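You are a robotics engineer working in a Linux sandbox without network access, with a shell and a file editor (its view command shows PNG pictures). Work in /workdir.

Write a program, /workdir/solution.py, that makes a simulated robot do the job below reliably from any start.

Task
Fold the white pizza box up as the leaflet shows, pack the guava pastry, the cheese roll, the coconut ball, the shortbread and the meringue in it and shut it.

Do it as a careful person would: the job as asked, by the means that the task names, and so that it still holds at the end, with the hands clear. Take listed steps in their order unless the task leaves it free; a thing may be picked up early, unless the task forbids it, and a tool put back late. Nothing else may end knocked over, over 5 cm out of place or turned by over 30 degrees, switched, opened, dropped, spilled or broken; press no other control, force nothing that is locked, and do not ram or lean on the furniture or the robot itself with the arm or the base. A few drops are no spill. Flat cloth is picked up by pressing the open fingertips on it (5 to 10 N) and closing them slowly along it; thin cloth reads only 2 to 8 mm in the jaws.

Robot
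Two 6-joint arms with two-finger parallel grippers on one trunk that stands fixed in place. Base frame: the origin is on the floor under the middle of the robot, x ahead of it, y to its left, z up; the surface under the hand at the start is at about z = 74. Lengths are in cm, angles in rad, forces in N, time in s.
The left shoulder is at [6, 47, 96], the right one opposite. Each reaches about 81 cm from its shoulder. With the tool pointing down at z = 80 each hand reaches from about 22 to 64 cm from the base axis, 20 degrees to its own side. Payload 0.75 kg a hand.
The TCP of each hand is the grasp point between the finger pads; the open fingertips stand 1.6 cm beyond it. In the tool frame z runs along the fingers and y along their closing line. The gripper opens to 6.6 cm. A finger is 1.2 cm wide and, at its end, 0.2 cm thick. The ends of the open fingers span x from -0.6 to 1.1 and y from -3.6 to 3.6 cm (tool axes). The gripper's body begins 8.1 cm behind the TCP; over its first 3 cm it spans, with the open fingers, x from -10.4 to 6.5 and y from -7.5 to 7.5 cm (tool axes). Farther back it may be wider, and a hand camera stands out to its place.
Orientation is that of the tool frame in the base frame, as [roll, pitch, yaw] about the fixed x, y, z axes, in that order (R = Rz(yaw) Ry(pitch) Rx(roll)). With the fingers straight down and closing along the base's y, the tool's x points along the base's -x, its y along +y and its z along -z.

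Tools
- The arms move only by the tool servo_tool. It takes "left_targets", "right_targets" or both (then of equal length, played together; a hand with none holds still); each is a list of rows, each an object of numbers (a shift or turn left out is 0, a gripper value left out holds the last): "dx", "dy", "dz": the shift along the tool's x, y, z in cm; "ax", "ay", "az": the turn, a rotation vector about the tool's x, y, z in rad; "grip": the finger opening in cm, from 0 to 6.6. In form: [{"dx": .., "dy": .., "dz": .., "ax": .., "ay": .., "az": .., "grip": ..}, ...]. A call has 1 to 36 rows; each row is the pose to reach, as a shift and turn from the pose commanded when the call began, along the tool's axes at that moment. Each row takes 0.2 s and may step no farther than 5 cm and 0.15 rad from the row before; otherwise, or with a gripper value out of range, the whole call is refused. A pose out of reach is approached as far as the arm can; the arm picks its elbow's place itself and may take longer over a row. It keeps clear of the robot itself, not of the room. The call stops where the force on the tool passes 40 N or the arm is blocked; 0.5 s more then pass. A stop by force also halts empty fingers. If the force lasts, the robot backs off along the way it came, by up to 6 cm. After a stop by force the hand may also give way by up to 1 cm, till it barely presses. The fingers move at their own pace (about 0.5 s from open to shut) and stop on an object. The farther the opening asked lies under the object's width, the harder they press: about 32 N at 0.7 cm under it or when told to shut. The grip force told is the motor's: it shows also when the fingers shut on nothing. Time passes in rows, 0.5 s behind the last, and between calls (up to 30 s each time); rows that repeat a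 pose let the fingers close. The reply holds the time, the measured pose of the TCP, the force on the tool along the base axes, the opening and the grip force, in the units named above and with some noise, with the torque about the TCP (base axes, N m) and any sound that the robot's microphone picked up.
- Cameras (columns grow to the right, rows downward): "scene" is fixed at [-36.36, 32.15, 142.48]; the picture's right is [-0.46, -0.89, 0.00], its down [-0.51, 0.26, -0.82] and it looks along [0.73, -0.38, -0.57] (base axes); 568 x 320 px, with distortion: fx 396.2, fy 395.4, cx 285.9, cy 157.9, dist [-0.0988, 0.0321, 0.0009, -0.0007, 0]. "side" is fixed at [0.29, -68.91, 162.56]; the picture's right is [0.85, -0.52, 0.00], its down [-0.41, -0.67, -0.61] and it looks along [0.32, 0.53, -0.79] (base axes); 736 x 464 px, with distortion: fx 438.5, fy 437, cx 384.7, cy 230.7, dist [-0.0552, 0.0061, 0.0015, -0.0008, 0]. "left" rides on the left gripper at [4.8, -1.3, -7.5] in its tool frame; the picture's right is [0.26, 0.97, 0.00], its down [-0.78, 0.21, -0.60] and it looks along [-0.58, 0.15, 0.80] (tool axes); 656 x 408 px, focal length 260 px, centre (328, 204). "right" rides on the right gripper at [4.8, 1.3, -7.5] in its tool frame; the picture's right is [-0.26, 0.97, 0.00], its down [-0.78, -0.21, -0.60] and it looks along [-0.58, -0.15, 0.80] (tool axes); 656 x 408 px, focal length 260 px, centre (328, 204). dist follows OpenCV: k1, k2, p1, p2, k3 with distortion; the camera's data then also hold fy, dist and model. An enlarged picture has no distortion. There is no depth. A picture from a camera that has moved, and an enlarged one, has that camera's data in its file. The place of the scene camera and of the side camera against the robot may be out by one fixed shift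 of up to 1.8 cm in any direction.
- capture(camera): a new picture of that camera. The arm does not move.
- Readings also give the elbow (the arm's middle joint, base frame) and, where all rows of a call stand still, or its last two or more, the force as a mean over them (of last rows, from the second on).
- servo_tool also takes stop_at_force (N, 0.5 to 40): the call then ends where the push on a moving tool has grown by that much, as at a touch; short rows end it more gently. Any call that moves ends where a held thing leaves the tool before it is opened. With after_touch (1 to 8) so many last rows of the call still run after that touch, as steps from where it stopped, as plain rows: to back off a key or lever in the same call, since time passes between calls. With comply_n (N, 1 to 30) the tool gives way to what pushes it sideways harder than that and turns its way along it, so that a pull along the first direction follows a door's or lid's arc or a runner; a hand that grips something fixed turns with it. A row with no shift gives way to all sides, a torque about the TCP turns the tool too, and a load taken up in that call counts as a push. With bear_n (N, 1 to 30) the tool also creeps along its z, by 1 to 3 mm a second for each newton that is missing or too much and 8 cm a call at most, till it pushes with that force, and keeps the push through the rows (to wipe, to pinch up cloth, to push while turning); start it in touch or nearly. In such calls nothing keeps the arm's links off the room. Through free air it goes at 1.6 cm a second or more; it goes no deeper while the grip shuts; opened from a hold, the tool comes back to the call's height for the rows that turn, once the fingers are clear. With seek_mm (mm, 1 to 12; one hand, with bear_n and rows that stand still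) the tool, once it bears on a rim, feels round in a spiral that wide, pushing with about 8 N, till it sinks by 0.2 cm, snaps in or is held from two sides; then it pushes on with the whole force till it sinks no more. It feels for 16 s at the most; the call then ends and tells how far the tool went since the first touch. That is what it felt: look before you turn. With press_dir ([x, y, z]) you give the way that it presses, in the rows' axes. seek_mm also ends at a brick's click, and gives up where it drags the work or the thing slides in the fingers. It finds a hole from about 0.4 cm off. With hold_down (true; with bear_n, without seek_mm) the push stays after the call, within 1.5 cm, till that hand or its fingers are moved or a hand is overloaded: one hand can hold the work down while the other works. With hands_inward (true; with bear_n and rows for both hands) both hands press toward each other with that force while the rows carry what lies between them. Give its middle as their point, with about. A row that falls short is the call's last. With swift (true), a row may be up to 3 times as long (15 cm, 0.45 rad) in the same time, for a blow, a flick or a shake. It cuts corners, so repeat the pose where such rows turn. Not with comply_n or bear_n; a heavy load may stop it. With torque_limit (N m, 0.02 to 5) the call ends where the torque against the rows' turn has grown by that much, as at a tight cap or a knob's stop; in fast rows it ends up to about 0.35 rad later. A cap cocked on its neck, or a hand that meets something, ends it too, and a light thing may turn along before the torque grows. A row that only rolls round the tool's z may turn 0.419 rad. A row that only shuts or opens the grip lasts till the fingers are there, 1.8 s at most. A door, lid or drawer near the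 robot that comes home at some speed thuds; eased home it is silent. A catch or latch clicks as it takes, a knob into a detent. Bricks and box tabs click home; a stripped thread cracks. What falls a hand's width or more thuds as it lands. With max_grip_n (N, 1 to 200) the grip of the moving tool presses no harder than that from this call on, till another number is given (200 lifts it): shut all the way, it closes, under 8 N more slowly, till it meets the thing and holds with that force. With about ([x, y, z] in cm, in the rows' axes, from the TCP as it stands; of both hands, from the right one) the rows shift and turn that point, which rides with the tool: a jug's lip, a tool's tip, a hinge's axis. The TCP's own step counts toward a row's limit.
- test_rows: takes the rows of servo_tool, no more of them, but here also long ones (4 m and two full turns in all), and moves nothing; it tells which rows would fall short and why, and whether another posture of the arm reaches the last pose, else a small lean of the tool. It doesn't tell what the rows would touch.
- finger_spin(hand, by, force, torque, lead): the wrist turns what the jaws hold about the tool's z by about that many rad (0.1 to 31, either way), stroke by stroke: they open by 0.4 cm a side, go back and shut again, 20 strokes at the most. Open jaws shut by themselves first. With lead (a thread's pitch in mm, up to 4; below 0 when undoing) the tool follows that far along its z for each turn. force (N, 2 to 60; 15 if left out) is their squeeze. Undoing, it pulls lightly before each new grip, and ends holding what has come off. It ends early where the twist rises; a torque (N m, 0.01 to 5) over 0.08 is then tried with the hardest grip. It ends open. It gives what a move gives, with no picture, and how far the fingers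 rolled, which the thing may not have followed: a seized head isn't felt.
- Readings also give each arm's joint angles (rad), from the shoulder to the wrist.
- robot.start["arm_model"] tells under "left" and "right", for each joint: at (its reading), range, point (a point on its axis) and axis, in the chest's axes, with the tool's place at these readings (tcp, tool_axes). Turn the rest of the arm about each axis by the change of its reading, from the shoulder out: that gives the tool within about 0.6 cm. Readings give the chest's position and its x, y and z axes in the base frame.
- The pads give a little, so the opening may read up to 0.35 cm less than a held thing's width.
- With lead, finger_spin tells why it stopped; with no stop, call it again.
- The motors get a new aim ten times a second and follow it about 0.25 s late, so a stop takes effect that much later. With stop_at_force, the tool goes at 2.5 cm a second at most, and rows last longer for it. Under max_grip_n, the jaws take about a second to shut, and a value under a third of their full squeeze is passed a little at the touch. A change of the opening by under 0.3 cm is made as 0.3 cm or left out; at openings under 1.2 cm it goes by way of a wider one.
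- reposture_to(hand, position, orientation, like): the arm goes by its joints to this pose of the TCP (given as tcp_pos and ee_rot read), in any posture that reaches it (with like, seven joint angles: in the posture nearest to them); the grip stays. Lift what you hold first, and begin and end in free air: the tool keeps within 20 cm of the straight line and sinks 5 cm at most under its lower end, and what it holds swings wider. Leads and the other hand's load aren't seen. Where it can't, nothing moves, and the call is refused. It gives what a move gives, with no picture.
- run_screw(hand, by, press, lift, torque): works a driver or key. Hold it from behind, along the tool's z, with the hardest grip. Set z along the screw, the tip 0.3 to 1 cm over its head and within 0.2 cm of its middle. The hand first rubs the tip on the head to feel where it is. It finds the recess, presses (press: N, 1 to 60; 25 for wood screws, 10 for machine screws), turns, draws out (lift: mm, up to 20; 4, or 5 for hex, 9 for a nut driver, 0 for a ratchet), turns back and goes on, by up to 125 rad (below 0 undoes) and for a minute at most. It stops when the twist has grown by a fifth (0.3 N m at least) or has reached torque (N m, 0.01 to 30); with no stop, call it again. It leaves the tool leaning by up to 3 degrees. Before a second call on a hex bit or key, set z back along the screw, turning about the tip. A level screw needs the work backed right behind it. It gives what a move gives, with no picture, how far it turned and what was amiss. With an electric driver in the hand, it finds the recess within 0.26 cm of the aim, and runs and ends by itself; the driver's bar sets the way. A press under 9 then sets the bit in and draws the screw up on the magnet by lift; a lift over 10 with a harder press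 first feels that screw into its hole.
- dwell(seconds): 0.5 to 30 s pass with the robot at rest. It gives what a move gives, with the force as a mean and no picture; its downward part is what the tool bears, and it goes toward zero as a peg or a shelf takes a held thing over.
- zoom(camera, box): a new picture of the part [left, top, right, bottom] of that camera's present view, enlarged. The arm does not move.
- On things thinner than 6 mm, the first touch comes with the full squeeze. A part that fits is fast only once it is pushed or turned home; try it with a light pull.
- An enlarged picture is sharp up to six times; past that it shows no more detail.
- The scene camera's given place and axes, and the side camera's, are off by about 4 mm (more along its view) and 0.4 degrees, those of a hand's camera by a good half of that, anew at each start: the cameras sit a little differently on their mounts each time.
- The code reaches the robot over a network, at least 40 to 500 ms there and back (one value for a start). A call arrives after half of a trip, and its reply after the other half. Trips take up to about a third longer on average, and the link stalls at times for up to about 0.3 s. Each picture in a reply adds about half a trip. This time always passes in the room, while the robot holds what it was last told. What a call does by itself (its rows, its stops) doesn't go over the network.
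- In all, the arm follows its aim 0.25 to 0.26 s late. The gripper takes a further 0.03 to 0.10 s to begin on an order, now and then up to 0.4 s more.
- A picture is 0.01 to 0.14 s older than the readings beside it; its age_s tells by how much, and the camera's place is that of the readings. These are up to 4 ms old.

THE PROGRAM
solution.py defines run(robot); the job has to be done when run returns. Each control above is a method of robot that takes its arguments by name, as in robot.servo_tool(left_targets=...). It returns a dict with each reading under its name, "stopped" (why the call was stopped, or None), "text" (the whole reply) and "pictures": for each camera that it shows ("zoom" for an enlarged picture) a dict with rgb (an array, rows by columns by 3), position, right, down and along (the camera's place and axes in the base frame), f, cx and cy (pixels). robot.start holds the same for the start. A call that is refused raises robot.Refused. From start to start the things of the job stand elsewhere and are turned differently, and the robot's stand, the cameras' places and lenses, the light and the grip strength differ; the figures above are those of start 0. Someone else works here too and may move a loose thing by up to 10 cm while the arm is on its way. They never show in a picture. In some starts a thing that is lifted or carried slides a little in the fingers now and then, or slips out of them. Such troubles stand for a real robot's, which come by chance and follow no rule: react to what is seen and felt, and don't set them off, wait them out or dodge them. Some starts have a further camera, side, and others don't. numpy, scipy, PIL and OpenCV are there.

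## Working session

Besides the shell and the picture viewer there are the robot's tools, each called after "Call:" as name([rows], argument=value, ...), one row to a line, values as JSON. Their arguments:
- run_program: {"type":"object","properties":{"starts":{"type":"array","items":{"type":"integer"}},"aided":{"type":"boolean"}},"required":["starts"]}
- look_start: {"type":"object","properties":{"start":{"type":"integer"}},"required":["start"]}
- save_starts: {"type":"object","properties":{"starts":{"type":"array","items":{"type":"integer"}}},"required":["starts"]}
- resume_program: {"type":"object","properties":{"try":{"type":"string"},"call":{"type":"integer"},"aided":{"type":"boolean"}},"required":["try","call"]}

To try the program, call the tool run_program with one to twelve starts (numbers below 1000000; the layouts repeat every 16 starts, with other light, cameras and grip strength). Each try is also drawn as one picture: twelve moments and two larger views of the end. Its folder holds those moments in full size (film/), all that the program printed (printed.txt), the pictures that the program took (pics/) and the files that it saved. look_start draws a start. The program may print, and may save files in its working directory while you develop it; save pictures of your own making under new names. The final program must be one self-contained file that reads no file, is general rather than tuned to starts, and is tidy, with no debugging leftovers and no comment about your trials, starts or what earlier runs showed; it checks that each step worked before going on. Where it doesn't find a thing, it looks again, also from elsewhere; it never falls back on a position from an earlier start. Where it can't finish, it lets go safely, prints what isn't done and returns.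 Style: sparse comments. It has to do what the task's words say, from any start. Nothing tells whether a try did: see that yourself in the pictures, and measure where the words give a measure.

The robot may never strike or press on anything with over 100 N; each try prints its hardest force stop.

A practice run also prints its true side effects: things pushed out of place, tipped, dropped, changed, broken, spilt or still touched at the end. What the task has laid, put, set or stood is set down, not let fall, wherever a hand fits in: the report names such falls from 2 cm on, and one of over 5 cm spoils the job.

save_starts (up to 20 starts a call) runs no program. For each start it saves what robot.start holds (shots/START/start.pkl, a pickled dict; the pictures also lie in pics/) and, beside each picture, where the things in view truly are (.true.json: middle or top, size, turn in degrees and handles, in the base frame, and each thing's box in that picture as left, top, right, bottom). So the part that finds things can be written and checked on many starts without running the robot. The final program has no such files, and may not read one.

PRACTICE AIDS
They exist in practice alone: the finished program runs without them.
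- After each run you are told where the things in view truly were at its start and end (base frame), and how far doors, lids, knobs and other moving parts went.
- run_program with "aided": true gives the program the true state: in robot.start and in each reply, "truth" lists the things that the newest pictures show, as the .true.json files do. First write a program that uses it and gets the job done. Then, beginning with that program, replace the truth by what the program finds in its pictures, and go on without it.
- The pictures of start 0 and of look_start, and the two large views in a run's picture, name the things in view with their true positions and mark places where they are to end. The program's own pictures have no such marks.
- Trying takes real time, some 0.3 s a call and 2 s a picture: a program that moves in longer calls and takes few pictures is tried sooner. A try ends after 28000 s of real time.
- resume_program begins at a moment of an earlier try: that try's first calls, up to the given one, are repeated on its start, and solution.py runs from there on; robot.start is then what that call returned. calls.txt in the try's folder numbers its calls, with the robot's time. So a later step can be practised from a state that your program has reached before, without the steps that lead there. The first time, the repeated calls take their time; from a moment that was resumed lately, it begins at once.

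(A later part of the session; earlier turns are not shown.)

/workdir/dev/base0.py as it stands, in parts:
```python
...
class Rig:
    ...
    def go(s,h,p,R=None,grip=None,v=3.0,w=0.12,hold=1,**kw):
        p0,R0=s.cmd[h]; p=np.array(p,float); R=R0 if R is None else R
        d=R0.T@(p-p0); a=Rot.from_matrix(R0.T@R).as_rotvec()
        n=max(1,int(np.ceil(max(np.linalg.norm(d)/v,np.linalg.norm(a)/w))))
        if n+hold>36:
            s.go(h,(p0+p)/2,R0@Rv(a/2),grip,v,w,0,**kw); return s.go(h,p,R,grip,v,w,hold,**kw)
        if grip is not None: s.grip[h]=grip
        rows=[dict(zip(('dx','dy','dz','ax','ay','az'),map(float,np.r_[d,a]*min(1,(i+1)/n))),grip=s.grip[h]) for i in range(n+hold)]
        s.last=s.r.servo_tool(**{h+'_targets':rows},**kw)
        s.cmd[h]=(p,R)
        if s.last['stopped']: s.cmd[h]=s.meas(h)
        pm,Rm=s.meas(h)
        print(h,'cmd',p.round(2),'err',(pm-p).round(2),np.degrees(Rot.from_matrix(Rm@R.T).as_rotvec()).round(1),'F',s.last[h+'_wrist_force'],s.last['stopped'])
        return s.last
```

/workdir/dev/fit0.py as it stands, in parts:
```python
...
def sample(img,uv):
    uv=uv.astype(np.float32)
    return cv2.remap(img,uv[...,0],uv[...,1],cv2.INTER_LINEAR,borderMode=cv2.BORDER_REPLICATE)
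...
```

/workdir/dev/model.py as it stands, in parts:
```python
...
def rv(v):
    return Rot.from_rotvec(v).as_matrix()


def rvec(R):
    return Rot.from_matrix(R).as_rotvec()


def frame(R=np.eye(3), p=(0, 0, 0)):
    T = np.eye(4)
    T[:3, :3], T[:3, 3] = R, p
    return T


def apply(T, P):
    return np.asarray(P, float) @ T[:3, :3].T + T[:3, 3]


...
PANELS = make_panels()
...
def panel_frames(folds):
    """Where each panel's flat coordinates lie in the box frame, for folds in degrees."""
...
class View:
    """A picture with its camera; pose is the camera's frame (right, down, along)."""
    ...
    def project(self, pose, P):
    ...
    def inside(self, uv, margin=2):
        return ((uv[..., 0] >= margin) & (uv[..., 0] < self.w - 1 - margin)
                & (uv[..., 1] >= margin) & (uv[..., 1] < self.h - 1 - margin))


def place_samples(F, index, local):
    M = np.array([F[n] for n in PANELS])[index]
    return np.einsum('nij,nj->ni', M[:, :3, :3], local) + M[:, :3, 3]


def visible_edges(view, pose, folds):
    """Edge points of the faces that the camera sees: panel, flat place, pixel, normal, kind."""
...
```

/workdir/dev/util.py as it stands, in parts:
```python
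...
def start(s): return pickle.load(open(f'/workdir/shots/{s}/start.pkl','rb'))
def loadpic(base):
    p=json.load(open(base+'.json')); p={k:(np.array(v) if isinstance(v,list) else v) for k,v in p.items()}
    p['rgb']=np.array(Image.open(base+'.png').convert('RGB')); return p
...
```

Call:
run_program(starts=[1])

```text
start 1: the program ran to its end; ended at 32 s after 22 calls; force stops 0; side effects: none; picture: runs/006_start1/film.png
truly, at the start (base frame, cm): white pizza box middle [35.5, -13.8, 74.1], turned 169.0 degrees; guava pastry middle [63.7, 12.5, 75.4], turned 73.0 degrees; white pizza box inside top [35.5, -14.0, 74.3], turned 169.0 degrees; cheese roll middle [65.9, 20.7, 75.5], turned 73.0 degrees; coconut ball middle [55.6, 15.6, 75.8], turned 69.0 degrees; shortbread middle [55.8, 24.5, 75.3], turned 68.0 degrees; meringue middle [47.5, 18.7, 75.9], turned 70.0 degrees; white pizza box right side middle [22.2, -11.2, 74.1], turned to 0.0 degrees (shut 90.0, open 0.0); white pizza box front wall middle [37.9, -2.0, 74.1], turned to -0.0 degrees (shut 90.0, open 0.0); white pizza box back wall middle [33.2, -25.6, 74.1], turned to -0.0 degrees (shut 90.0, open 0.0); white pizza box wall top middle [38.4, 0.7, 74.1], turned to -0.0 degrees (shut 90.0, open 0.0); white pizza box right front ear middle [24.6, 0.8, 74.1], turned to -0.0 degrees (shut 90.0, open 0.0); white pizza box left side middle [48.8, -16.4, 74.1], turned to 0.0 degrees (shut 90.0, open 0.0); white pizza box inner wall middle [38.9, 3.4, 74.1], turned to 0.0 degrees (shut 90.0, open 0.0); white pizza box right back ear middle [19.9, -23.0, 74.1], turned to 0.0 degrees (shut 90.0, open 0.0); white pizza box left front ear middle [51.2, -4.4, 74.1], turned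 to -0.0 degrees (shut 90.0, open 0.0)
truly, at the end (base frame, cm): white pizza box middle [35.5, -13.8, 74.1], turned 169.0 degrees; guava pastry middle [63.7, 12.5, 75.4], turned 73.0 degrees; white pizza box inside top [35.5, -14.0, 74.3], turned 169.0 degrees; cheese roll middle [65.9, 20.7, 75.5], turned 73.0 degrees; coconut ball middle [55.6, 15.6, 75.8], turned 69.0 degrees; shortbread middle [55.8, 24.5, 75.3], turned 68.0 degrees; meringue middle [47.5, 18.7, 75.9], turned 70.0 degrees; white pizza box front wall middle [37.9, -2.0, 74.1], turned to -0.0 degrees (shut 90.0, open 0.0); white pizza box wall top middle [38.4, 0.7, 74.1], turned to -0.0 degrees (shut 90.0, open 0.0); white pizza box inner wall middle [38.9, 3.4, 74.1], turned to 0.0 degrees (shut 90.0, open 0.0); white pizza box right front ear middle [24.6, 0.8, 74.1], turned to -0.0 degrees (shut 90.0, open 0.0); white pizza box left front ear middle [51.2, -4.4, 74.1], turned to -0.0 degrees (shut 90.0, open 0.0); white pizza box right side middle [22.2, -11.2, 74.1], turned to 0.0 degrees (shut 90.0, open 0.0); white pizza box left side middle [48.8, -16.4, 74.1], turned to 0.0 degrees (shut 90.0, open 0.0); white pizza box back wall middle [33.2, -25.6, 74.1], turned to -0.0 degrees (shut 90.0, open 0.0); white pizza box right back ear middle [19.9, -23.0, 74.1], turned to 0.0 degrees (shut 90.0, open 0.0)
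truly, parts that move: white pizza box right side turns from 90 (shut) to 0 (open) degrees: 0 at the start, 0 to 0 on the way, 0 at the end; white pizza box front wall turns from 90 (shut) to 0 (open) degrees: -0 at the start, -0 to -0 on the way, -0 at the end; white pizza box back wall turns from 90 (shut) to 0 (open) degrees: -0 at the start, -0 to -0 on the way, -0 at the end; white pizza box wall top turns from 90 (shut) to 0 (open) degrees: -0 at the start, -0 to -0 on the way, -0 at the end; white pizza box right front ear turns from 90 (shut) to 0 (open) degrees: -0 at the start, -0 to -0 on the way, -0 at the end; white pizza box left side turns from 90 (shut) to 0 (open) degrees: 0 at the start, 0 to 0 on the way, 0 at the end; white pizza box inner wall turns from 90 (shut) to 0 (open) degrees: 0 at the start, 0 to 0 on the way, 0 at the end; white pizza box right back ear turns from 90 (shut) to 0 (open) degrees: 0 at the start, 0 to 0 on the way, 0 at the end
left cmd [ 30.  45. 105.] err [ 0.19 -0.24  0.04] [-0.8  0.   0. ] F [4.4, -0.3, 1.2] None
right cmd [ 40.   5. 100.] err [-2.3  -6.57 -0.14] [-0.2  0.7 24.2] F [-5.3, -8.4, -1.6] None
right cmd [ 40.   5. 100.] err [-2.24 -6.41 -1.18] [-0.8  1.1 23.3] F [6.2, 8.2, 0.2] None
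right cmd [ 40.   5. 100.] err [-2.34 -6.55  0.12] [-0.3  0.6 23.6] F [-0.9, -1.6, 0.8] None
right cmd [ 40.   5. 100.] err [-2.41 -6.47 -0.5 ] [-0.6  1.  24.2] F [-1.6, -3.5, -1.5] None
right cmd [ 40.   5. 100.] err [-2.35 -6.38 -1.02] [-0.7  1.1 23.8] F [5.9, 7.3, 0.8] None
0.99
right cmd [ 40.   5. 100.] err [-2.48 -6.53  0.03] [-0.3  0.7 23.8] F [-3.3, -4.5, -0.7] None
2.0
right cmd [ 40.   5. 100.] err [-2.35 -6.38 -0.31] [-0.2  0.5 23.7] F [2.3, 3.6, -0.3] None
2.99
right cmd [ 40.   5. 100.] err [-2.37 -6.39 -0.33] [-0.3  0.6 23.7] F [2.6, 3.4, 0.7] None
4.0
right cmd [ 40.   5. 100.] err [-2.5  -6.53 -0.19] [-0.6  0.8 23.7] F [-3.0, -3.4, -2.9] None
4.99
right cmd [ 40.   5. 100.] err [-2.44 -6.44 -1.13] [-1.   1.3 23.7] F [0.6, -0.8, -2.7] None
6.6
```

```bash
cd /workdir; python3 - <<'E'
import pickle,numpy as np,cv2
from PIL import Image
ims=[pickle.load(open(f'runs/006_start1/z{k}.pkl','rb'))[0]['rgb'] for k in range(4)]
ims=[(255*(i/255.)**0.5).astype(np.uint8) for i in ims]
Image.fromarray(np.vstack([np.hstack(ims[:2]),np.hstack(ims[2:])])).save('v.png')
print(pickle.load(open(f'runs/006_start1/z0.pkl','rb'))[1]['text'])
E
```

```text
clock: 4.6
left_tcp_pos: [30.17, 44.78, 105.03]
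left_ee_rot: [-3.142, -0.014, 3.14]
left_wrist_force: [3.8, -1.6, 1.6]
left_ft_torque: [-0.02, -0.02, 0.09]
left_opening: 6.6
left_grip_force: 0.0
left_joint angles: [0.091, -0.374, 0.0, 1.981, 0.0, 1.55, 0.089]
left_elbow: [0.59, 47.49, 126.1]
right_tcp_pos: [37.7, -1.57, 99.86]
right_ee_rot: [-3.131, -0.005, 2.451]
right_wrist_force: [-5.3, -8.4, -1.6]
right_ft_torque: [-0.01, -0.06, 0.04]
right_opening: 6.6
right_grip_force: 0.0
right_joint angles: [0.958, 0.909, 0.0, 0.319, 0.007, 1.923, 1.653]
right_elbow: [21.69, -24.62, 109.7]
right hand out of reach, approached as far as the arm can: row 7 (row 7: the arm is stretched; short by 1.4 cm and 0.087 rad)
right joints allow a turn about the tool's z of: [1.396, -4.712]
chest position: [-0.01, 0.0, 96.0]
chest axes: [[1.0, 0.0, 0.0], [0.0, 1.0, 0.0], [0.0, 0.0, 1.0]]
```

View /workdir/v.png

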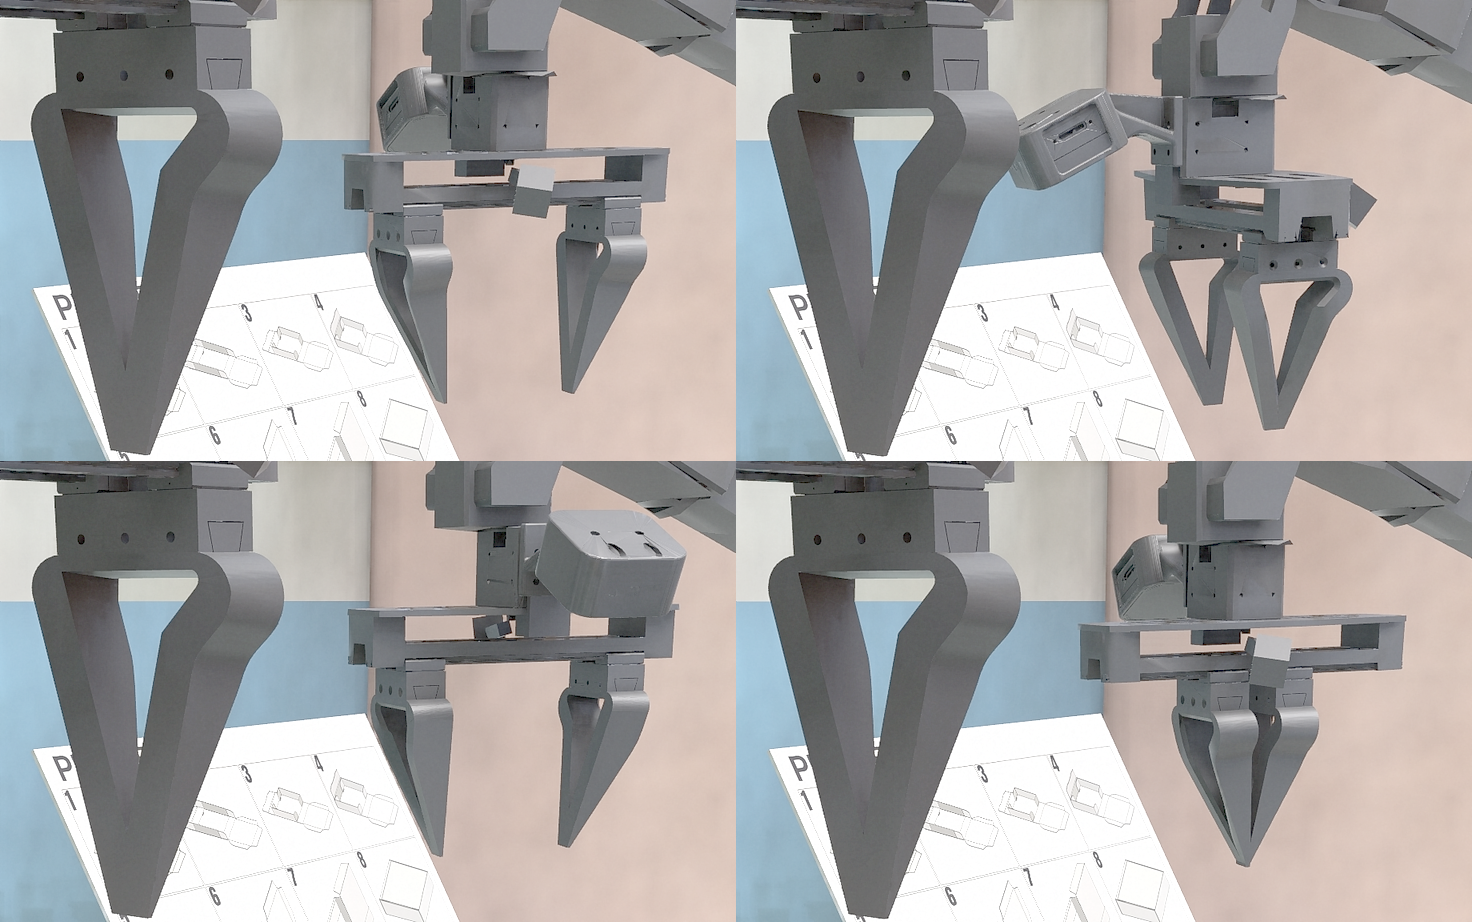

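```bash
cd /workdir; python3 - <<'E'
import sys; sys.path.insert(0,'dev')
from util import *
rows=[]
for h,x0s in(('right',(205,385)),('left',(205,385))):
  for x0 in x0s:
    ims=[]
    y0=(140 if x0<300 else 95) if h=='right' else (95 if x0<300 else 140)
    for s in range(8):
        im=start(s)['pictures'][h]['rgb'][y0:y0+70,x0:x0+70]
        ims.append(cv2.resize((255*(im/255.)**0.6).astype(np.uint8),None,fx=3,fy=3,interpolation=cv2.INTER_CUBIC))
    rows.append(np.hstack(ims))
fs=sorted(glob.glob('runs/006_start1/pics/*right.png'))[1:]
rows.append(np.hstack([cv2.resize((255*(np.array(Image.open(f).convert('RGB'))[90:250,200:440]/255.)**.6).astype(np.uint8),(240,160)) for f in fs]))
Image.fromarray(np.vstack(rows)).save('v.png')
E
```

```text
(no output)
```

View /workdir/v.png

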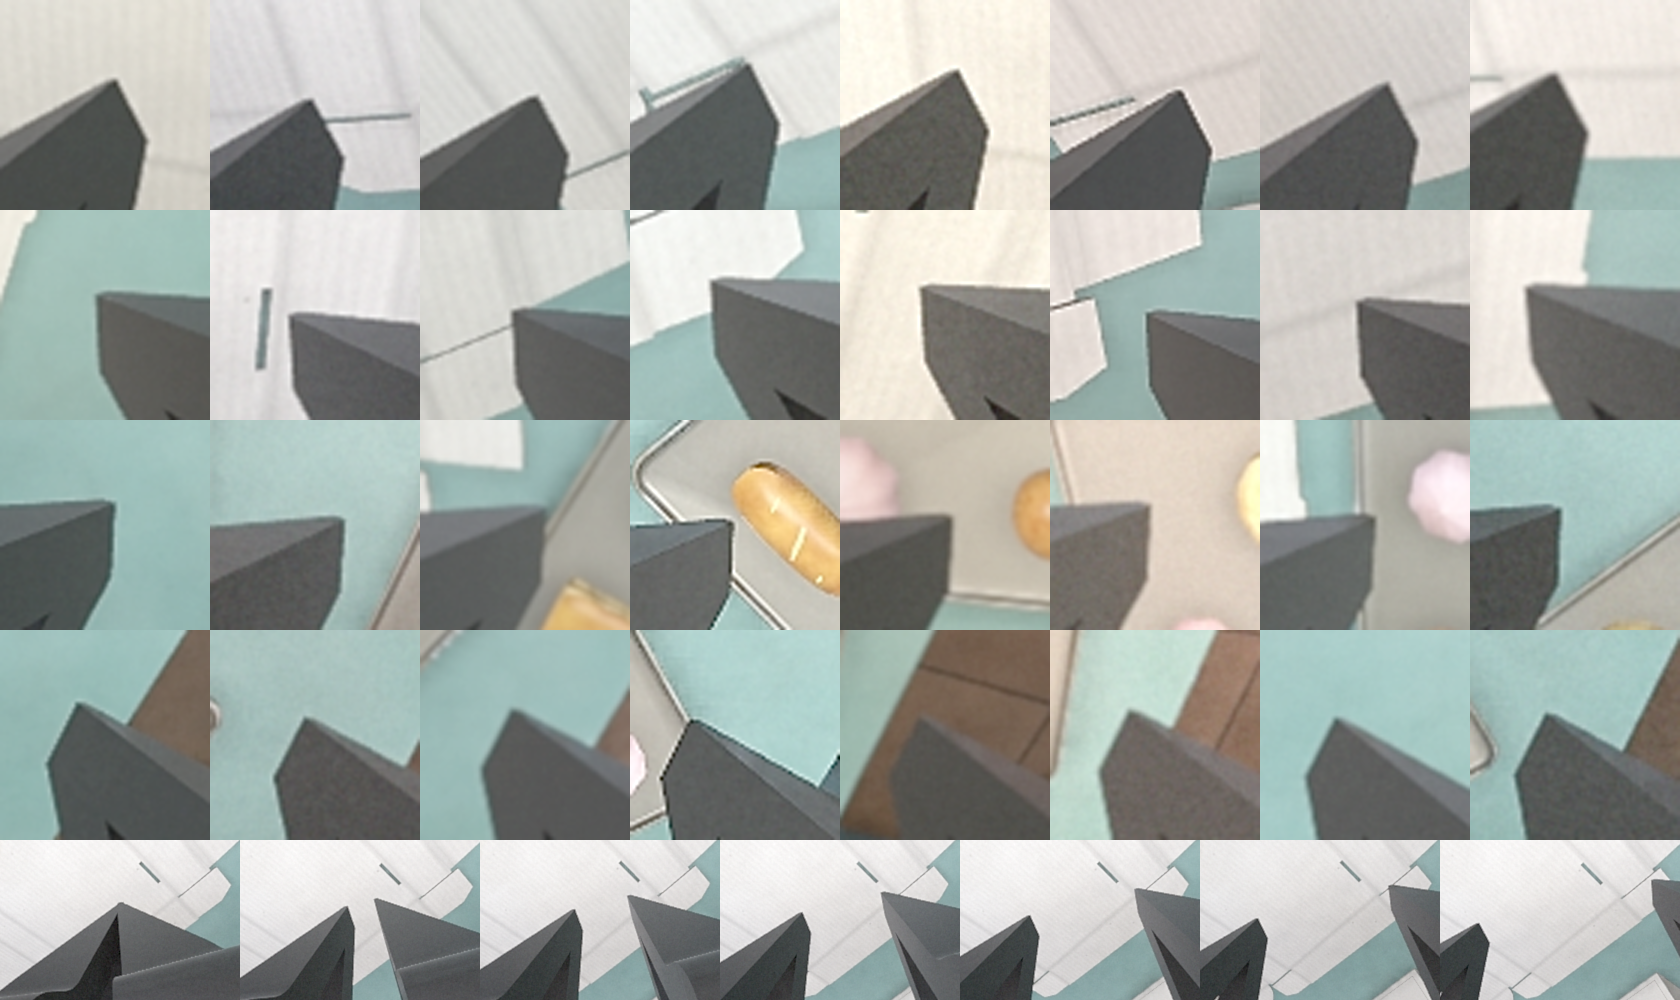

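```bash
cd /workdir; cat > dev/fingerfit.py <<'E'
import sys; sys.path.insert(0,'dev')
from model import *
import util,glob,json
from fit0 import sample
from scipy.optimize import least_squares
np.set_printoptions(precision=3,suppress=True,linewidth=200)
items=[]
ms={'left':[],'right':[]}
for s in range(16):
    d=util.start(s)
    for h in('left','right'):
        v=View(d['pictures'][h]); T=frame(Rot.from_euler('xyz',d[h+'_ee_rot']).as_matrix(),d[h+'_tcp_pos'])
        ms[h].append(np.linalg.inv(T)@v.pose); items.append((v,h,6.6,len(items)))
M={h:frame(Rot.from_matrix([m[:3,:3] for m in ms[h]]).mean().as_matrix(),np.mean([m[:3,3] for m in ms[h]],0)) for h in ms}
for h in M: print(h,M[h][:3,3],rvec(M[h][:3,:3]).round(4),np.std([m[:3,3] for m in ms[h]],0))
for f,g in zip(sorted(glob.glob('runs/006_start1/pics/*right.png'))[3:],(2,3,4,5,6.6)): items.append((View(util.loadpic(f[:-4])),'right',g,3))
def pts(sh,w):
    xa,xb,ya,za,rx,ry,ox,oy=sh; out=[]
    for s in(1,-1):
        A=np.array([xa,w/2+ya,za]);B=np.array([xb,w/2+ya,za]);A2=A+[0,.15,0]
        for p,q,u in((A,B,np.linspace(.25,.75,6)),(B,B+[rx,ry,-5],np.linspace(.08,.85,14)),(A2,A2+[ox,oy,-5],np.linspace(.08,.6,12))):
            out.append(np.c_[(p+u[:,None]*(q-p))*[1,s,1],np.tile((q-p)*[1,s,1],(len(u),1))])
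    return np.vstack(out)
sh=np.array([.5,-.4,0.0,1.6,-1.4,.3,1.4,1.7]); X=np.zeros((32,6))
def cam(h,x): return M[h]@frame(rv(x[3:]),x[:3])
for rng in(30,16,8,4,3):
    obs=[]
    for v,h,w,k in items:
        P=pts(sh,w); C=cam(h,X[k]); uv=v.project(C,P[:,:3]); t=v.project(C,P[:,:3]+.01*P[:,3:])-uv
        n=np.c_[t[:,1],-t[:,0]]; n/=np.linalg.norm(n,axis=1)[:,None]
        cen=np.repeat(v.project(C,[[0,s*(w/2+.5),-1] for s in(1,-1)]),len(P)//2,0); n*=np.sign(((uv-cen)*n).sum(1))[:,None]
        s=np.arange(-rng-1,rng+1.01,.25); im=cv2.GaussianBlur(v.rgb.astype(np.float32).max(2),(0,0),.6)
        p=sample(im,uv[:,None]+s[None,:,None]*n[:,None]); g=np.where(p[:,:-8]<110,p[:,8:]-p[:,:-8],0); j=g.argmax(1); ok=(g.max(1)>30)&v.inside(uv)
        obs.append((ok,uv+s[4:-4][j][:,None]*n,n))
    def res(z):
        sh=z[:8];X=z[8:].reshape(32,6); r=[]
        for (v,h,w,k),(ok,t,n) in zip(items,obs): r.append(((v.project(cam(h,X[k]),pts(sh,w)[:,:3])-t)*n).sum(1)[ok]/max(.4,rng/8))
        return np.r_[np.concatenate(r),(X/np.r_[[.2]*3,[.004]*3]).ravel()]
    o=least_squares(res,np.r_[sh,X.ravel()],loss='soft_l1',x_scale='jac',max_nfev=8); sh=o.x[:8];X=o.x[8:].reshape(32,6)
    print(rng,sh,np.median(abs(o.fun)),len(o.fun))
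print(X.mean(0),X.std(0))
for s in(4,11): print(s,M['right'][:3,:3]@X[2*s+1,:3],np.degrees(M['right'][:3,:3]@X[2*s+1,3:]))
E
time python3 dev/fingerfit.py
```

```text
left [ 4.76  -1.258 -7.504] [-0.543 -0.418  1.264] [0.036 0.039 0.012]
right [ 4.775  1.262 -7.464] [-0.448 -0.582  1.76 ] [0.021 0.028 0.02 ]
30 [ 0.58  -0.395  0.026  1.703 -1.444  0.328  1.342  1.559] 0.17207313021688425 2424
16 [ 0.804 -0.206  0.013  1.73  -1.768  0.473  1.012  2.214] 0.0974137585136572 2418
8 [ 0.786 -0.224  0.023  1.754 -1.737  0.464  0.994  2.21 ] 0.1675626447317473 2395
4 [ 0.797 -0.209  0.015  1.731 -1.75   0.47   0.989  2.226] 0.3253760918285604 2385
3 [ 0.798 -0.21   0.014  1.728 -1.747  0.471  0.989  2.234] 0.44043001745940213 2374
[ 0.022  0.009  0.005 -0.    -0.001  0.   ] [0.146 0.129 0.258 0.002 0.002 0.003]
4 [-0.1   -0.044 -0.194] [0.076 0.034 0.049]
11 [-0.353  0.101  0.11 ] [0.162 0.027 0.187]
real	0m50.287s
user	0m52.437s
sys	0m0.263s
```

```bash
cd /workdir
cat > dev/arm.py <<'E'
from model import *

TABLE = 74.0
TIP = np.array([0.3, 0.0, 1.6])
DOWN = np.diag([-1.0, 1.0, -1.0])
JOINTS = [0, 1, 3, 4, 5, 6]
MOUNT = {'left': frame(rv([-0.543, -0.418, 1.264]), [4.76, -1.258, -7.504]),
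         'right': frame(rv([-0.448, -0.582, 1.760]), [4.775, 1.262, -7.464])}


def inv(T):
    return frame(T[:3, :3].T, -T[:3, :3].T @ T[:3, 3])


def gap(A, B):
    """Shift and turn that take pose A to pose B, in the outer frame's axes."""
    return np.r_[B[:3, 3] - A[:3, 3], rvec(B[:3, :3] @ A[:3, :3].T)]


def nudge(T, d):
    return frame(rv(d[3:]) @ T[:3, :3], T[:3, 3] + d[:3])


class Arm:
    """Kinematics of one arm. Poses are those of the point between the fingertips."""

    def __init__(self, side, start):
        m = start['arm_model'][side]
        chest = frame(np.array(start['chest axes']).T, start['chest position'])
        self.side = side
        self.at = np.array(m['at'])[JOINTS]
        self.range = np.array(m['range'])[JOINTS]
        self.point = apply(chest, np.array(m['point'])[JOINTS])
        self.axis = np.array(m['axis'])[JOINTS] @ chest[:3, :3].T
        self.axis /= np.linalg.norm(self.axis, axis=1)[:, None]
        self.cross = [np.cross(np.eye(3), a) for a in self.axis]
        self.home = chest @ frame(Rot.from_matrix(np.array(m['tool_axes']).T).as_matrix(), m['tcp'])
        self.cal = np.zeros(15)
        self.band = np.radians([0.2, 0.55, 0.5, 0.25, 0.2, 0.35])
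        self.bias = np.zeros(6)
        self.way = np.zeros(6)
        self.read(start)
        self.aim = self.q.copy()
        self.sent = self.chain(self.q)[0]
        self.grip = self.opening

    def chain(self, q):
        R, p = np.eye(3), np.zeros(3)
        axes, points = np.zeros((6, 3)), np.zeros((6, 3))
        for i, a in enumerate(q - self.at):
            axes[i], points[i] = R @ self.axis[i], R @ self.point[i] + p
            K = self.cross[i]
            R = R @ (np.eye(3) + np.sin(a) * K + (1 - np.cos(a)) * K @ K)
            p = points[i] - R @ self.point[i]
        T = frame(R, p) @ self.home
        return T, np.vstack([np.cross(axes, T[:3, 3] - points).T, axes.T]), points

    def invert(self, T, q, steps=12):
        for _ in range(steps):
            now, J, _ = self.chain(q)
            e = gap(now, T) * [1, 1, 1, 20, 20, 20]
            if e @ e < 1e-5:
                break
            J = J * np.array([1, 1, 1, 20, 20, 20])[:, None]
            step = np.linalg.solve(J.T @ J + 0.05 * np.eye(6), J.T @ e)
            q = q + step / max(1.0, abs(step).max() / 0.4)
        return q, np.linalg.norm(e)

    def read(self, reply):
        s = self.side
        T = frame(Rot.from_euler('xyz', reply[s + '_ee_rot']).as_matrix(), reply[s + '_tcp_pos'])
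        joints = np.array(reply[s + '_joint angles'])[JOINTS]
        self.q = (joints + self.invert(T, joints)[0]) / 2
        self.opening = reply[s + '_opening']
        self.force = np.array(reply[s + '_wrist_force'])

    def tool(self, q, cal=None):
        cal = self.cal if cal is None else cal
        return frame(p=cal[12:]) @ self.chain(q + cal[:6])[0]

    def camera(self, cal=None):
        cal = self.cal if cal is None else cal
        return self.tool(self.q, cal) @ nudge(MOUNT[self.side], np.r_[cal[6:9], cal[9:12]])

    def pose(self, q=None):
        return self.tool(self.q if q is None else q) @ frame(p=TIP)

    def solve(self, T, q, steps=12):
        q, miss = self.invert(frame(p=-self.cal[12:]) @ T @ frame(p=-TIP), q + self.cal[:6], steps)
        return q - self.cal[:6], miss
E
cat > dev/rig.py <<'E'
from arm import *
import time

FOLDS = [n for n in PANELS if n != 'base']
CAL = {'right': slice(0, 15), 'left': slice(15, 30)}
CAM = {'scene': slice(30, 36), 'side': slice(36, 42)}
BOX, FOLD = slice(42, 45), slice(45, 45 + len(FOLDS))


def sample(img, uv):
    uv = uv.astype(np.float32)
    return cv2.remap(img, uv[..., 0], uv[..., 1], cv2.INTER_LINEAR, borderMode=cv2.BORDER_REPLICATE)


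def finger_edges(opening):
    rows = []
    a, b = np.array([0.8, opening / 2 + 0.015, 1.6]), np.array([-0.21, opening / 2 + 0.015, 1.6])
    for s in (1, -1):
        for p, d, u in ((a, b - a, np.linspace(0.25, 0.75, 6)),
                        (b, [-1.747, 0.471, -5], np.linspace(0.08, 0.85, 14)),
                        (a + [0, 0.15, 0], [0.989, 2.234, -5], np.linspace(0.08, 0.6, 12))):
            rows.append(np.c_[p + np.outer(u, d), np.tile(d, (len(u), 1))] * [1, s, 1, 1, s, 1])
    return np.vstack(rows)


def finger_mask(view, mount, opening):
    mask = np.zeros((view.h, view.w), np.uint8)
    for s in (1, -1):
        pts = [(x, s * (opening / 2 + y), z) for z, xs, ys in
               ((1.6, (-0.21, 0.8), (0, 0.2)), (-3.0, (-1.85, 1.75), (0.4, 2.3)),
                (-5.0, (-2.7, 2.5), (0.6, 3.1)), (-7.5, (-2.7, 2.0), (0.6, 3.1)))
               for x in xs for y in ys]
        uv = np.clip(view.project(mount, pts), -3000, 3000)
        cv2.fillConvexPoly(mask, cv2.convexHull(uv.astype(np.int32)), 1)
    return cv2.dilate(mask, np.ones((7, 7), np.uint8))


class Edges:
    """Edge strengths of a picture along given normals."""

    def __init__(self, view, mask=None):
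        rgb = cv2.GaussianBlur(view.rgb.astype(np.float32), (0, 0), 0.7)
        white = rgb.min(2)
        top = np.percentile(white, 98)
        self.view = view
        self.white = (white / top).astype(np.float32)
        self.hidden = (np.zeros_like(white) if mask is None else mask).astype(np.float32)
        dark = (rgb.max(2) < 0.3 * top).astype(np.uint8)
        dark = cv2.morphologyEx(dark, cv2.MORPH_OPEN, np.ones((7, 7), np.uint8))
        self.hidden = np.maximum(self.hidden, cv2.dilate(dark, np.ones((3, 3), np.uint8)))

    def profile(self, uv, n, kind, reach):
        s = np.arange(-reach - 2, reach + 2.01, 0.5)
        pts = uv[:, None] + s[None, :, None] * n[:, None]
        w = sample(self.white, pts)
        inner, outer = w[:, 2:-6], w[:, 6:-2]
        g = (inner - outer) / np.maximum(np.maximum(inner, outer), 0.4)
        g = np.where(kind[:, None] == 0, g, abs(g) * 2)
        seen = (sample(self.hidden, pts[:, 4:-4]) < 0.1) & self.view.inside(pts[:, 4:-4])
        return s[4:-4], np.where(seen & (w[:, :-8] > 0.3), np.minimum(g, 0.35) + 0.05 * g, 0), seen

    def match(self, uv, n, kind, reach):
        s, g, seen = self.profile(uv, n, kind, reach)
        k = np.clip((g * np.exp(-0.5 * (s / reach) ** 2)).argmax(1), 1, len(s) - 2)
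        r = np.arange(len(k))
        wide = sample(self.white, uv[:, None] + (s[k][:, None] + np.arange(-2.5, 2.6, 0.5))[..., None] * n[:, None])
        slope = wide[:, :-1] - wide[:, 1:]
        slope = np.maximum(slope * np.sign(slope[:, 3:7].sum(1))[:, None], 0) ** 2 + 1e-9
        off = s[k] + slope @ np.arange(-2.25, 2.3, 0.5) / slope.sum(1)
        return off, g[r, k] > 0.08, seen[:, len(s) // 2]


class Rig:
    def __init__(self, robot):
        self.robot = robot
        self.arms = {s: Arm(s, robot.start) for s in CAL}
        self.x = np.zeros(FOLD.stop)
        arm = [0.02, 0.01, 0.01, 0.06, 0.06, 0.06] + [0.2] * 3 + [0.004] * 3
        self.P = np.diag(np.square(arm + [0.01, 0.01, 0.3] + arm + [1.0, 1.0, 0.3]
                                   + ([1.5] * 3 + [0.008] * 3) * 2 + [1.5, 1.5, 0.05] + [0.1] * len(FOLDS)))
        self.reply = robot.start

    def box(self, x=None):
        bx, by, turn = (self.x if x is None else x)[BOX]
        return frame(rv([0, 0, turn]), [bx, by, TABLE])

    @property
    def folds(self):
        return dict(zip(FOLDS, self.x[FOLD]))

    def expect(self, name, angle, spread):
        i = FOLD.start + FOLDS.index(name)
        self.x[i] = angle
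        self.P[i, :] = self.P[:, i] = 0
        self.P[i, i] = spread ** 2

    def loosen(self, shift, turn):
        self.P[BOX, BOX] += np.diag([shift, shift, turn]) ** 2

    def store(self, x, P):
        self.x, self.P = x, (P + P.T) / 2
        for s, arm in self.arms.items():
            arm.cal = x[CAL[s]]

    def eye(self, camera, view, x):
        if camera in CAL:
            return inv(self.box(x)) @ self.arms[camera].camera(x[CAL[camera]])
        return inv(self.box(x)) @ nudge(view.pose, x[CAM[camera]])

    def picture(self, camera):
        return View(self.robot.capture(camera=camera)['pictures'][camera])

    def fit_mount(self, side, view):
        arm, part = self.arms[side], slice(CAL[side].start + 6, CAL[side].start + 12)
        E = finger_edges(arm.opening)
        value = cv2.GaussianBlur(view.rgb.astype(np.float32).max(2), (0, 0), 0.6)
        d, prior = self.x[part].copy(), np.linalg.inv(self.P[part, part])
        for reach in (16, 8, 4, 3):
            def pixels(d, pts=E[:, :3]):
                return view.project(nudge(MOUNT[side], d), pts)
            uv = pixels(d)
            t = pixels(d, E[:, :3] + 0.01 * E[:, 3:]) - uv
            n = np.c_[t[:, 1], -t[:, 0]] / np.linalg.norm(t, axis=1)[:, None]
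            core = np.repeat(pixels(d, [[0, s * (arm.opening / 2 + 0.5), -1] for s in (1, -1)]), len(E) // 2, 0)
            n *= np.sign(((uv - core) * n).sum(1))[:, None]
            s = np.arange(-reach - 1, reach + 1.01, 0.25)
            p = sample(value, uv[:, None] + s[None, :, None] * n[:, None])
            g = np.where(p[:, :-8] < 110, p[:, 8:] - p[:, :-8], 0)
            ok = (g.max(1) > 30) & view.inside(uv)
            target = uv + s[4:-4][g.argmax(1)][:, None] * n
            for _ in range(3):
                e = ((pixels(d) - target) * n).sum(1)
                J = np.stack([((pixels(d + h) - pixels(d)) * n).sum(1) / 1e-4 for h in 1e-4 * np.eye(6)], 1)
                scale = max(0.6, reach / 5)
                w = ok / (scale ** 2 + e ** 2) * 0.3
                H = J.T @ (J * w[:, None]) + prior
                d = d - np.linalg.solve(H, J.T @ (w * e) + prior @ (d - self.x[part]))
        if (ok & (abs(e) < 1)).sum() < 30:
            return False
        self.x[part] = d
        self.P[part, part] = np.linalg.inv(H) + np.diag([0.03] * 3 + [0.0] * 3) ** 2
        self.store(self.x, self.P)
        return True

    def fit(self, camera, view, reaches=(24, 16, 10, 6, 4, 3)):
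        """Fit the box to one picture; gives the new state, its covariance and the match."""
        mask = None
        if camera in CAL:
            arm = self.arms[camera]
            mask = finger_mask(view, nudge(MOUNT[camera], arm.cal[6:12]), arm.opening)
        edges = Edges(view, mask)
        pose0, folds0 = self.eye(camera, view, self.x), self.x[FOLD]
        m = 6 + len(FOLDS)
        G = np.zeros((m, len(self.x)))
        G[6:, FOLD] = np.eye(len(FOLDS))
        for i in np.r_[CAL.get(camera) or CAM[camera], BOX]:
            x = self.x.copy()
            x[i] += 1e-5
            G[:6, i] = gap(pose0, self.eye(camera, view, x)) / 1e-5
        S = G @ self.P @ G.T + np.diag([0.04] * 3 + [0.0015] * 3 + [0.3] * len(FOLDS)) ** 2
        prior, y = np.linalg.inv(S), np.zeros(m)
        free = list(range(6)) + [i for i in range(6, m) if S[i, i] > 0.5]

        def unpack(y):
            return nudge(pose0, y[:6]), dict(zip(FOLDS, folds0 + y[6:]))

        for reach in reaches:
            index, local, uv, n, kind = visible_edges(view, *unpack(y))
            if len(index) < 10:
                return None
            off, found, seen = edges.match(uv, n, kind, reach)
            target = uv + off[:, None] * n

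            def misfit(y):
                pose, folds = unpack(y)
                return ((view.project(pose, place_samples(panel_frames(folds), index, local)) - target) * n).sum(1)

            e = misfit(y)
            J = np.zeros((len(e), m))
            for i in free:
                J[:, i] = (misfit(y + 1e-4 * np.eye(m)[i]) - e) / 1e-4
            scale, step = max(0.7, reach / 4), np.zeros(m)
            for _ in range(5):
                w = found * np.where(kind == 0, 0.3, 0.15) / (1 + ((e + J @ step) / scale) ** 2) ** 2 / scale ** 2
                H = J.T @ (J * w[:, None]) + prior
                step = -np.linalg.solve(H, J.T @ (w * e) + prior @ y)
            y, e = y + step, e + J @ step
        gain = self.P @ G.T @ prior
        good = found & (abs(e) < 1.5)
        outline = seen & (kind == 0)
        return dict(x=self.x + gain @ y, P=self.P - gain @ (S - np.linalg.inv(H)) @ gain.T,
                    count=int(good.sum()), share=(good & outline).sum() / max(1, outline.sum()),
                    surprise=float(y @ prior @ y), pose=unpack(y)[0], folds=unpack(y)[1])

    def look(self, camera, view=None):
        view = view or self.picture(camera)
        f = self.fit(camera, view)
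        self.seen = (view, f)
        if f and f['count'] > 30 and f['share'] > 0.6:
            self.store(f['x'], f['P'])
            return True
        return False

    def plan(self, arm, path, speed=2.5, spin=0.11):
        """Joint angles and openings, row by row, through (pose, opening) pairs."""
        rows, q, last, grip = [], arm.aim, arm.pose(arm.aim), arm.grip
        for T, opening in path:
            d = gap(last, T)
            n = max(1, int(np.ceil(max(np.linalg.norm(d[:3]) / speed, np.linalg.norm(d[3:]) / spin) - 0.01)))
            opening = grip if opening is None else opening
            for u in np.arange(1, n + 1) / n:
                q, miss = arm.solve(nudge(last, d * u), q)
                if miss > 0.1 or (q < arm.range[:, 0] + 0.03).any() or (q > arm.range[:, 1] - 0.03).any() or q[2] < 0.36:
                    raise OutOfReach(f'{arm.side} hand: {T[:3, 3].round(1)} {q.round(2)} {miss:.2f}')
                rows.append((q, grip + (opening - grip) * u))
            last, grip = T, opening
        return rows

    def send(self, plans, **options):
        """Play joint rows, leading each joint by its friction band."""
        total = max(len(p) for p in plans.values())
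        for first in range(0, total, 34):
            targets, last = {}, {}
            for side, rows in plans.items():
                arm, out = self.arms[side], []
                previous = arm.sent
                for k in range(first, min(first + 34, total)):
                    q, grip = rows[min(k, len(rows) - 1)]
                    arm.way = np.clip(arm.way + (q - arm.aim) / np.radians(0.15), -1, 1)
                    T = arm.chain(q + arm.bias + arm.band * arm.way)[0]
                    arm.aim, arm.grip = q, grip
                    d = gap(np.eye(4), inv(arm.sent) @ T)
                    out.append(dict(zip(('dx', 'dy', 'dz', 'ax', 'ay', 'az', 'grip'),
                                        map(float, [*d, np.clip(grip, 0, 6.6)]))))
                targets[side + '_targets'], last[side] = out + out[-1:], T
            self.reply = self.robot.servo_tool(**targets, **options)
            for side, arm in self.arms.items():
                arm.read(self.reply)
                arm.sent = last.get(side, arm.sent)
            if self.reply['stopped'] or 'out of reach' in self.reply['text']:
                for side in plans:
                    arm = self.arms[side]
                    arm.aim, arm.sent, arm.way = arm.q.copy(), arm.chain(arm.q)[0], np.zeros(6)
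                print('stopped', self.reply['stopped'], [l for l in self.reply['text'].split('\n') if 'reach' in l])
                return False
        return True

    def move(self, side, path, speed=2.5, spin=0.11, **options):
        return self.send({side: self.plan(self.arms[side], path, speed, spin)}, **options)

    def error(self, side):
        arm = self.arms[side]
        return gap(arm.pose(arm.aim), arm.pose())


class OutOfReach(Exception):
    pass
E
cat > dev/dbg.py <<'E'
from rig import *
import pickle
from PIL import Image
np.set_printoptions(precision=2,suppress=True,linewidth=200)
NAMES={'front wall':'front','wall top':'top','inner wall':'inner','back wall':'back','lid':'lid','lid flap':'flap','left side':'side+','right side':'side-','left front ear':'fear+','right front ear':'fear-','left back ear':'bear+','right back ear':'bear-','left lid wing':'wing+','right lid wing':'wing-'}
def tbox(truth):
    for t in truth:
        if t['name']=='white pizza box': return np.array([*t['centre'][:2],np.radians((t['yaw']%360)-180)]),t['centre'][2],t['tilt']
    return None
def tfolds(truth): return {NAMES[t['name'][16:]]:t['now'] for t in truth if 'now' in t and t['name'][16:] in NAMES}
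def draw(view,pose,folds={},k=1):
    im=cv2.resize(view.rgb,None,fx=k,fy=k,interpolation=cv2.INTER_CUBIC)
    idx,loc,uv,n,kind=visible_edges(view,pose,folds)
    for p,c in zip(uv,kind): cv2.circle(im,(int((p[0]+.5)*k*8-4),int((p[1]+.5)*k*8-4)),6,[(255,0,0),(0,0,255),(255,0,255)][c],-1,cv2.LINE_AA,3)
    return im
LOG=None
def log(*a):
    global LOG
    LOG=LOG or open('log.txt','w')
    print(*a,file=LOG,flush=True)
def state(g,tag='',side='right'):
    tr=g.reply.get('truth',[]); b=tbox(tr); B=g.box(); a=g.arms[side]
    log(f'{tag:10s} t={g.reply["clock"]:.0f} tip',apply(inv(B),a.pose()[:3,3]),'err',B[:3,:3].T@g.error(side)[:3],'F',B[:3,:3].T@a.force,'w',a.opening,g.reply[side+'_grip_force'],
        'box',b and (b[0][:2],round(np.degrees(b[0][2])),b[1],b[2]),{k:v for k,v in tfolds(tr).items() if abs(v)>0.5},[l for l in g.reply['text'].split('\n') if 'sound' in l or 'heard' in l or 'click' in l] or '')
def snap(g,cam,at,half=16,name=None):
    v=View(g.robot.start['pictures'][cam]) if not hasattr(g,'cams') else g.cams[cam]
    p=apply(g.box(),at); u=v.project(v.pose,p); r=v.K[0,0]*half/np.linalg.norm(p-v.pose[:3,3]); ry=r*v.h/v.w
    return g.robot.zoom(camera=cam,box=[int(max(0,u[0]-r)),int(max(0,u[1]-ry)),int(min(v.w,u[0]+r)),int(min(v.h,u[1]+ry))])
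def hand(g,p,yaw=0,tilt=(0,0,0)):
    return g.box()@frame(rv(np.radians(tilt))@rv([0,0,np.radians(yaw)])@DOWN,p)
def calibrate(g,truth):
    g.x[BOX]=tbox(truth)[0]
    for k,(p,yaw,tilt) in enumerate((([0,-4,18],0,(0,0,0)),([-2,-12,12],90,(0,0,0)),([-6,0,8],90,(10,25,0)),([4,8,9],-90,(-15,-15,0)),([-4,-4,8],0,(0,0,0)))):
        g.move('right',[(hand(g,p,yaw,tilt),6.6)],3.5,0.13)
        v=g.picture('right')
        if k==0: log('mount',g.fit_mount('right',v),g.x[6:9])
        ok=g.look('right',v); f=g.seen[1]
        log(ok,f['count'],round(f['share'],2),round(f['surprise'],1),'dq',np.degrees(g.x[:6]),g.x[6:9],g.x[14:15],g.x[BOX],'qerr',np.degrees(g.arms['right'].q-g.arms['right'].aim),g.arms['right'].way,g.error('right')[:3])
E
cat > solution.py <<'E'
import sys; sys.path.insert(0,'/workdir/dev')
from dbg import *
def run(robot):
    g=Rig(robot); t0=time.time()
    calibrate(g,robot.start['truth'])
    # tip pinch on the far side wall
    def pinch(a,w,xin=10.1,z=0.28,y=0):
        R=rv([0,-np.radians(a),0]); p=np.array([xin,y,z])+R@[w/2,0,0]
        return hand(g,p,90,(0,-a,0)),w
    g.move('right',[pinch(-2,6.6,z=3)]); g.look('right'); state(g,'above')
    g.move('right',[pinch(-2,6.6,z=1)],0.7); state(g,'1cm')
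    g.move('right',[pinch(-2,6.6,z=0.3)],0.4); state(g,'touch')
    g.move('right',[pinch(-1,6.6,z=-0.5)],0.4); state(g,'press'); g.picture('right')
    g.move('right',[pinch(-1,5.5,z=-0.5)]*3,0.4); g.picture('right'); state(g,'close')
    for a,w in((5,5.5),(10,5.2),(20,5.2),(30,4.9)):
        g.move('right',[pinch(a,w,z=-0.5)],0.4,0.04); g.picture('right'); state(g,f'tilt{a}'); 
    snap(g,'side',[13,0,3])
    g.move('right',[pinch(30,6.6,z=-0.5)]*3); state(g,'open')
    g.move('right',[pinch(30,6.6,z=4)]); g.picture('right'); g.move('right',[pinch(0,6.6,z=8)]); state(g,'up')
    log(time.time()-t0)
E
```

```text
(no output)
```

Call:
run_program(starts=[11], aided=true)

```text
start 11: the program crashed; ended at 7 s after 6 calls; force stops 0; side effects: none; picture: runs/007_start11/film.png
truly, at the start (base frame, cm): white pizza box middle [42.0, -26.5, 74.1], turned 168.0 degrees; guava pastry middle [40.4, 18.2, 75.4], turned -109.0 degrees; white pizza box inside top [42.0, -26.6, 74.3], turned 168.0 degrees; cheese roll middle [37.8, 10.2, 75.5], turned -109.0 degrees; coconut ball middle [48.4, 14.8, 75.8], turned -114.0 degrees; shortbread middle [47.8, 5.9, 75.3], turned -114.0 degrees; meringue middle [56.3, 11.3, 75.9], turned -112.0 degrees; white pizza box right front ear middle [31.2, -11.8, 74.1], turned to -0.0 degrees (shut 90.0, open 0.0); white pizza box right side middle [28.7, -23.8, 74.1], turned to 0.0 degrees (shut 90.0, open 0.0); white pizza box front wall middle [44.5, -14.6, 74.1], turned to -0.0 degrees (shut 90.0, open 0.0); white pizza box wall top middle [45.0, -12.0, 74.1], turned to -0.0 degrees (shut 90.0, open 0.0); white pizza box inner wall middle [45.5, -9.3, 74.1], turned to 0.0 degrees (shut 90.0, open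 0.0); baking sheet middle [46.7, 10.9, 74.4], turned -113.0 degrees; white pizza box right back ear middle [26.3, -35.5, 74.1], turned to 0.0 degrees (shut 90.0, open 0.0); white pizza box back wall middle [39.6, -38.3, 74.1], turned to -0.0 degrees (shut 90.0, open 0.0); white pizza box left front ear middle [57.8, -17.2, 74.1], turned to -0.0 degrees (shut 90.0, open 0.0)
truly, at the end (base frame, cm): white pizza box middle [42.0, -26.5, 74.1], turned 168.0 degrees; guava pastry middle [40.4, 18.2, 75.4], turned -109.0 degrees; white pizza box inside top [42.0, -26.6, 74.3], turned 168.0 degrees; cheese roll middle [37.8, 10.2, 75.5], turned -109.0 degrees; coconut ball middle [48.4, 14.8, 75.8], turned -114.0 degrees; shortbread middle [47.8, 5.9, 75.3], turned -114.0 degrees; meringue middle [56.3, 11.3, 75.9], turned -112.0 degrees; white pizza box right side middle [28.7, -23.8, 74.1], turned to 0.0 degrees (shut 90.0, open 0.0); white pizza box front wall middle [44.5, -14.6, 74.1], turned to -0.0 degrees (shut 90.0, open 0.0); white pizza box back wall middle [39.6, -38.3, 74.1], turned to -0.0 degrees (shut 90.0, open 0.0); white pizza box right front ear middle [31.2, -11.8, 74.1], turned to -0.0 degrees (shut 90.0, open 0.0); white pizza box right back ear middle [26.3, -35.5, 74.1], turned to 0.0 degrees (shut 90.0, open 0.0); white pizza box wall top middle [45.0, -12.0, 74.1], turned to -0.0 degrees (shut 90.0, open 0.0); white pizza box inner wall middle [45.5, -9.3, 74.1], turned to 0.0 degrees (shut 90.0, open 0.0); white pizza box left side middle [55.3, -29.2, 74.1], turned to 0.0 degrees (shut 90.0, open 0.0); white pizza box left front ear middle [57.8, -17.2, 74.1], turned to -0.0 degrees (shut 90.0, open 0.0)
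truly, parts that move: white pizza box right front ear turns from 90 (shut) to 0 (open) degrees: -0 at the start, -0 to -0 on the way, -0 at the end; white pizza box right side turns from 90 (shut) to 0 (open) degrees: 0 at the start, 0 to 0 on the way, 0 at the end; white pizza box front wall turns from 90 (shut) to 0 (open) degrees: -0 at the start, -0 to -0 on the way, -0 at the end; white pizza box wall top turns from 90 (shut) to 0 (open) degrees: -0 at the start, -0 to -0 on the way, -0 at the end; white pizza box inner wall turns from 90 (shut) to 0 (open) degrees: 0 at the start, 0 to 0 on the way, 0 at the end; white pizza box right back ear turns from 90 (shut) to 0 (open) degrees: 0 at the start, 0 to 0 on the way, 0 at the end; white pizza box back wall turns from 90 (shut) to 0 (open) degrees: -0 at the start, -0 to -0 on the way, -0 at the end; white pizza box left front ear turns from 90 (shut) to 0 (open) degrees: -0 at the start, -0 to -0 on the way, -0 at the end
Traceback (most recent call last):
  File "solution.py", line 5, in run
    calibrate(g,robot.start['truth'])
    ~~~~~~~~~^^^^^^^^^^^^^^^^^^^^^^^^
  File "/workdir/dev/dbg.py", line 34, in calibrate
    g.move('right',[(hand(g,p,yaw,tilt),6.6)],3.5,0.13)
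    ~~~~~~^^^^^^^^^^^^^^^^^^^^^^^^^^^^^^^^^^^^^^^^^^^^^
  File "/workdir/dev/rig.py", line 249, in move
    return self.send({side: self.plan(self.arms[side], path, speed, spin)}, **options)
                            ~~~~~~~~~^^^^^^^^^^^^^^^^^^^^^^^^^^^^^^^^^^^^
  File "/workdir/dev/rig.py", line 214, in plan
    raise OutOfReach(f'{arm.side} hand: {T[:3, 3].round(1)} {q.round(2)} {miss:.2f}')
rig.OutOfReach: right hand: [ 46.7 -19.   83. ] [ 0.76  0.73  1.24 -0.36  1.41 -3.12] 0.00
```

```bash
cd /workdir; cat $(ls -d runs/* | tail -1)/log.txt
```

```text
mount True [-0.34  0.06 -0.  ]
True 135 0.95 1.3 dq [-0.18 -0.03 -0.04  2.02  2.28 -0.86] [-0.35  0.06 -0.01] [0.05] [ 41.24 -26.1   -0.22] qerr [ 0.03  0.09  0.19  0.66 -0.05 -0.12] [-1.    1.    1.    0.96 -1.   -1.  ] [-0.19  0.19 -0.14]
True 284 1.0 2.0 dq [-0.2  -0.2  -0.03  2.1   2.37 -1.6 ] [-0.34  0.08  0.01] [-0.09] [ 41.25 -26.06  -0.21] qerr [-0.03  0.12  0.22  0.94 -0.38 -1.04] [-1.   -1.    1.   -0.81 -1.   -1.  ] [-0.11  0.24 -0.16]
True 137 1.0 0.7 dq [-0.32 -0.17 -0.07  2.17  2.37 -2.38] [-0.34  0.08 -0.  ] [-0.09] [ 41.19 -26.06  -0.2 ] qerr [-0.    0.26 -0.1   0.55 -0.06 -0.61] [ 1.  1. -1.  1.  1. -1.] [ 0.    0.19 -0.08]
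```

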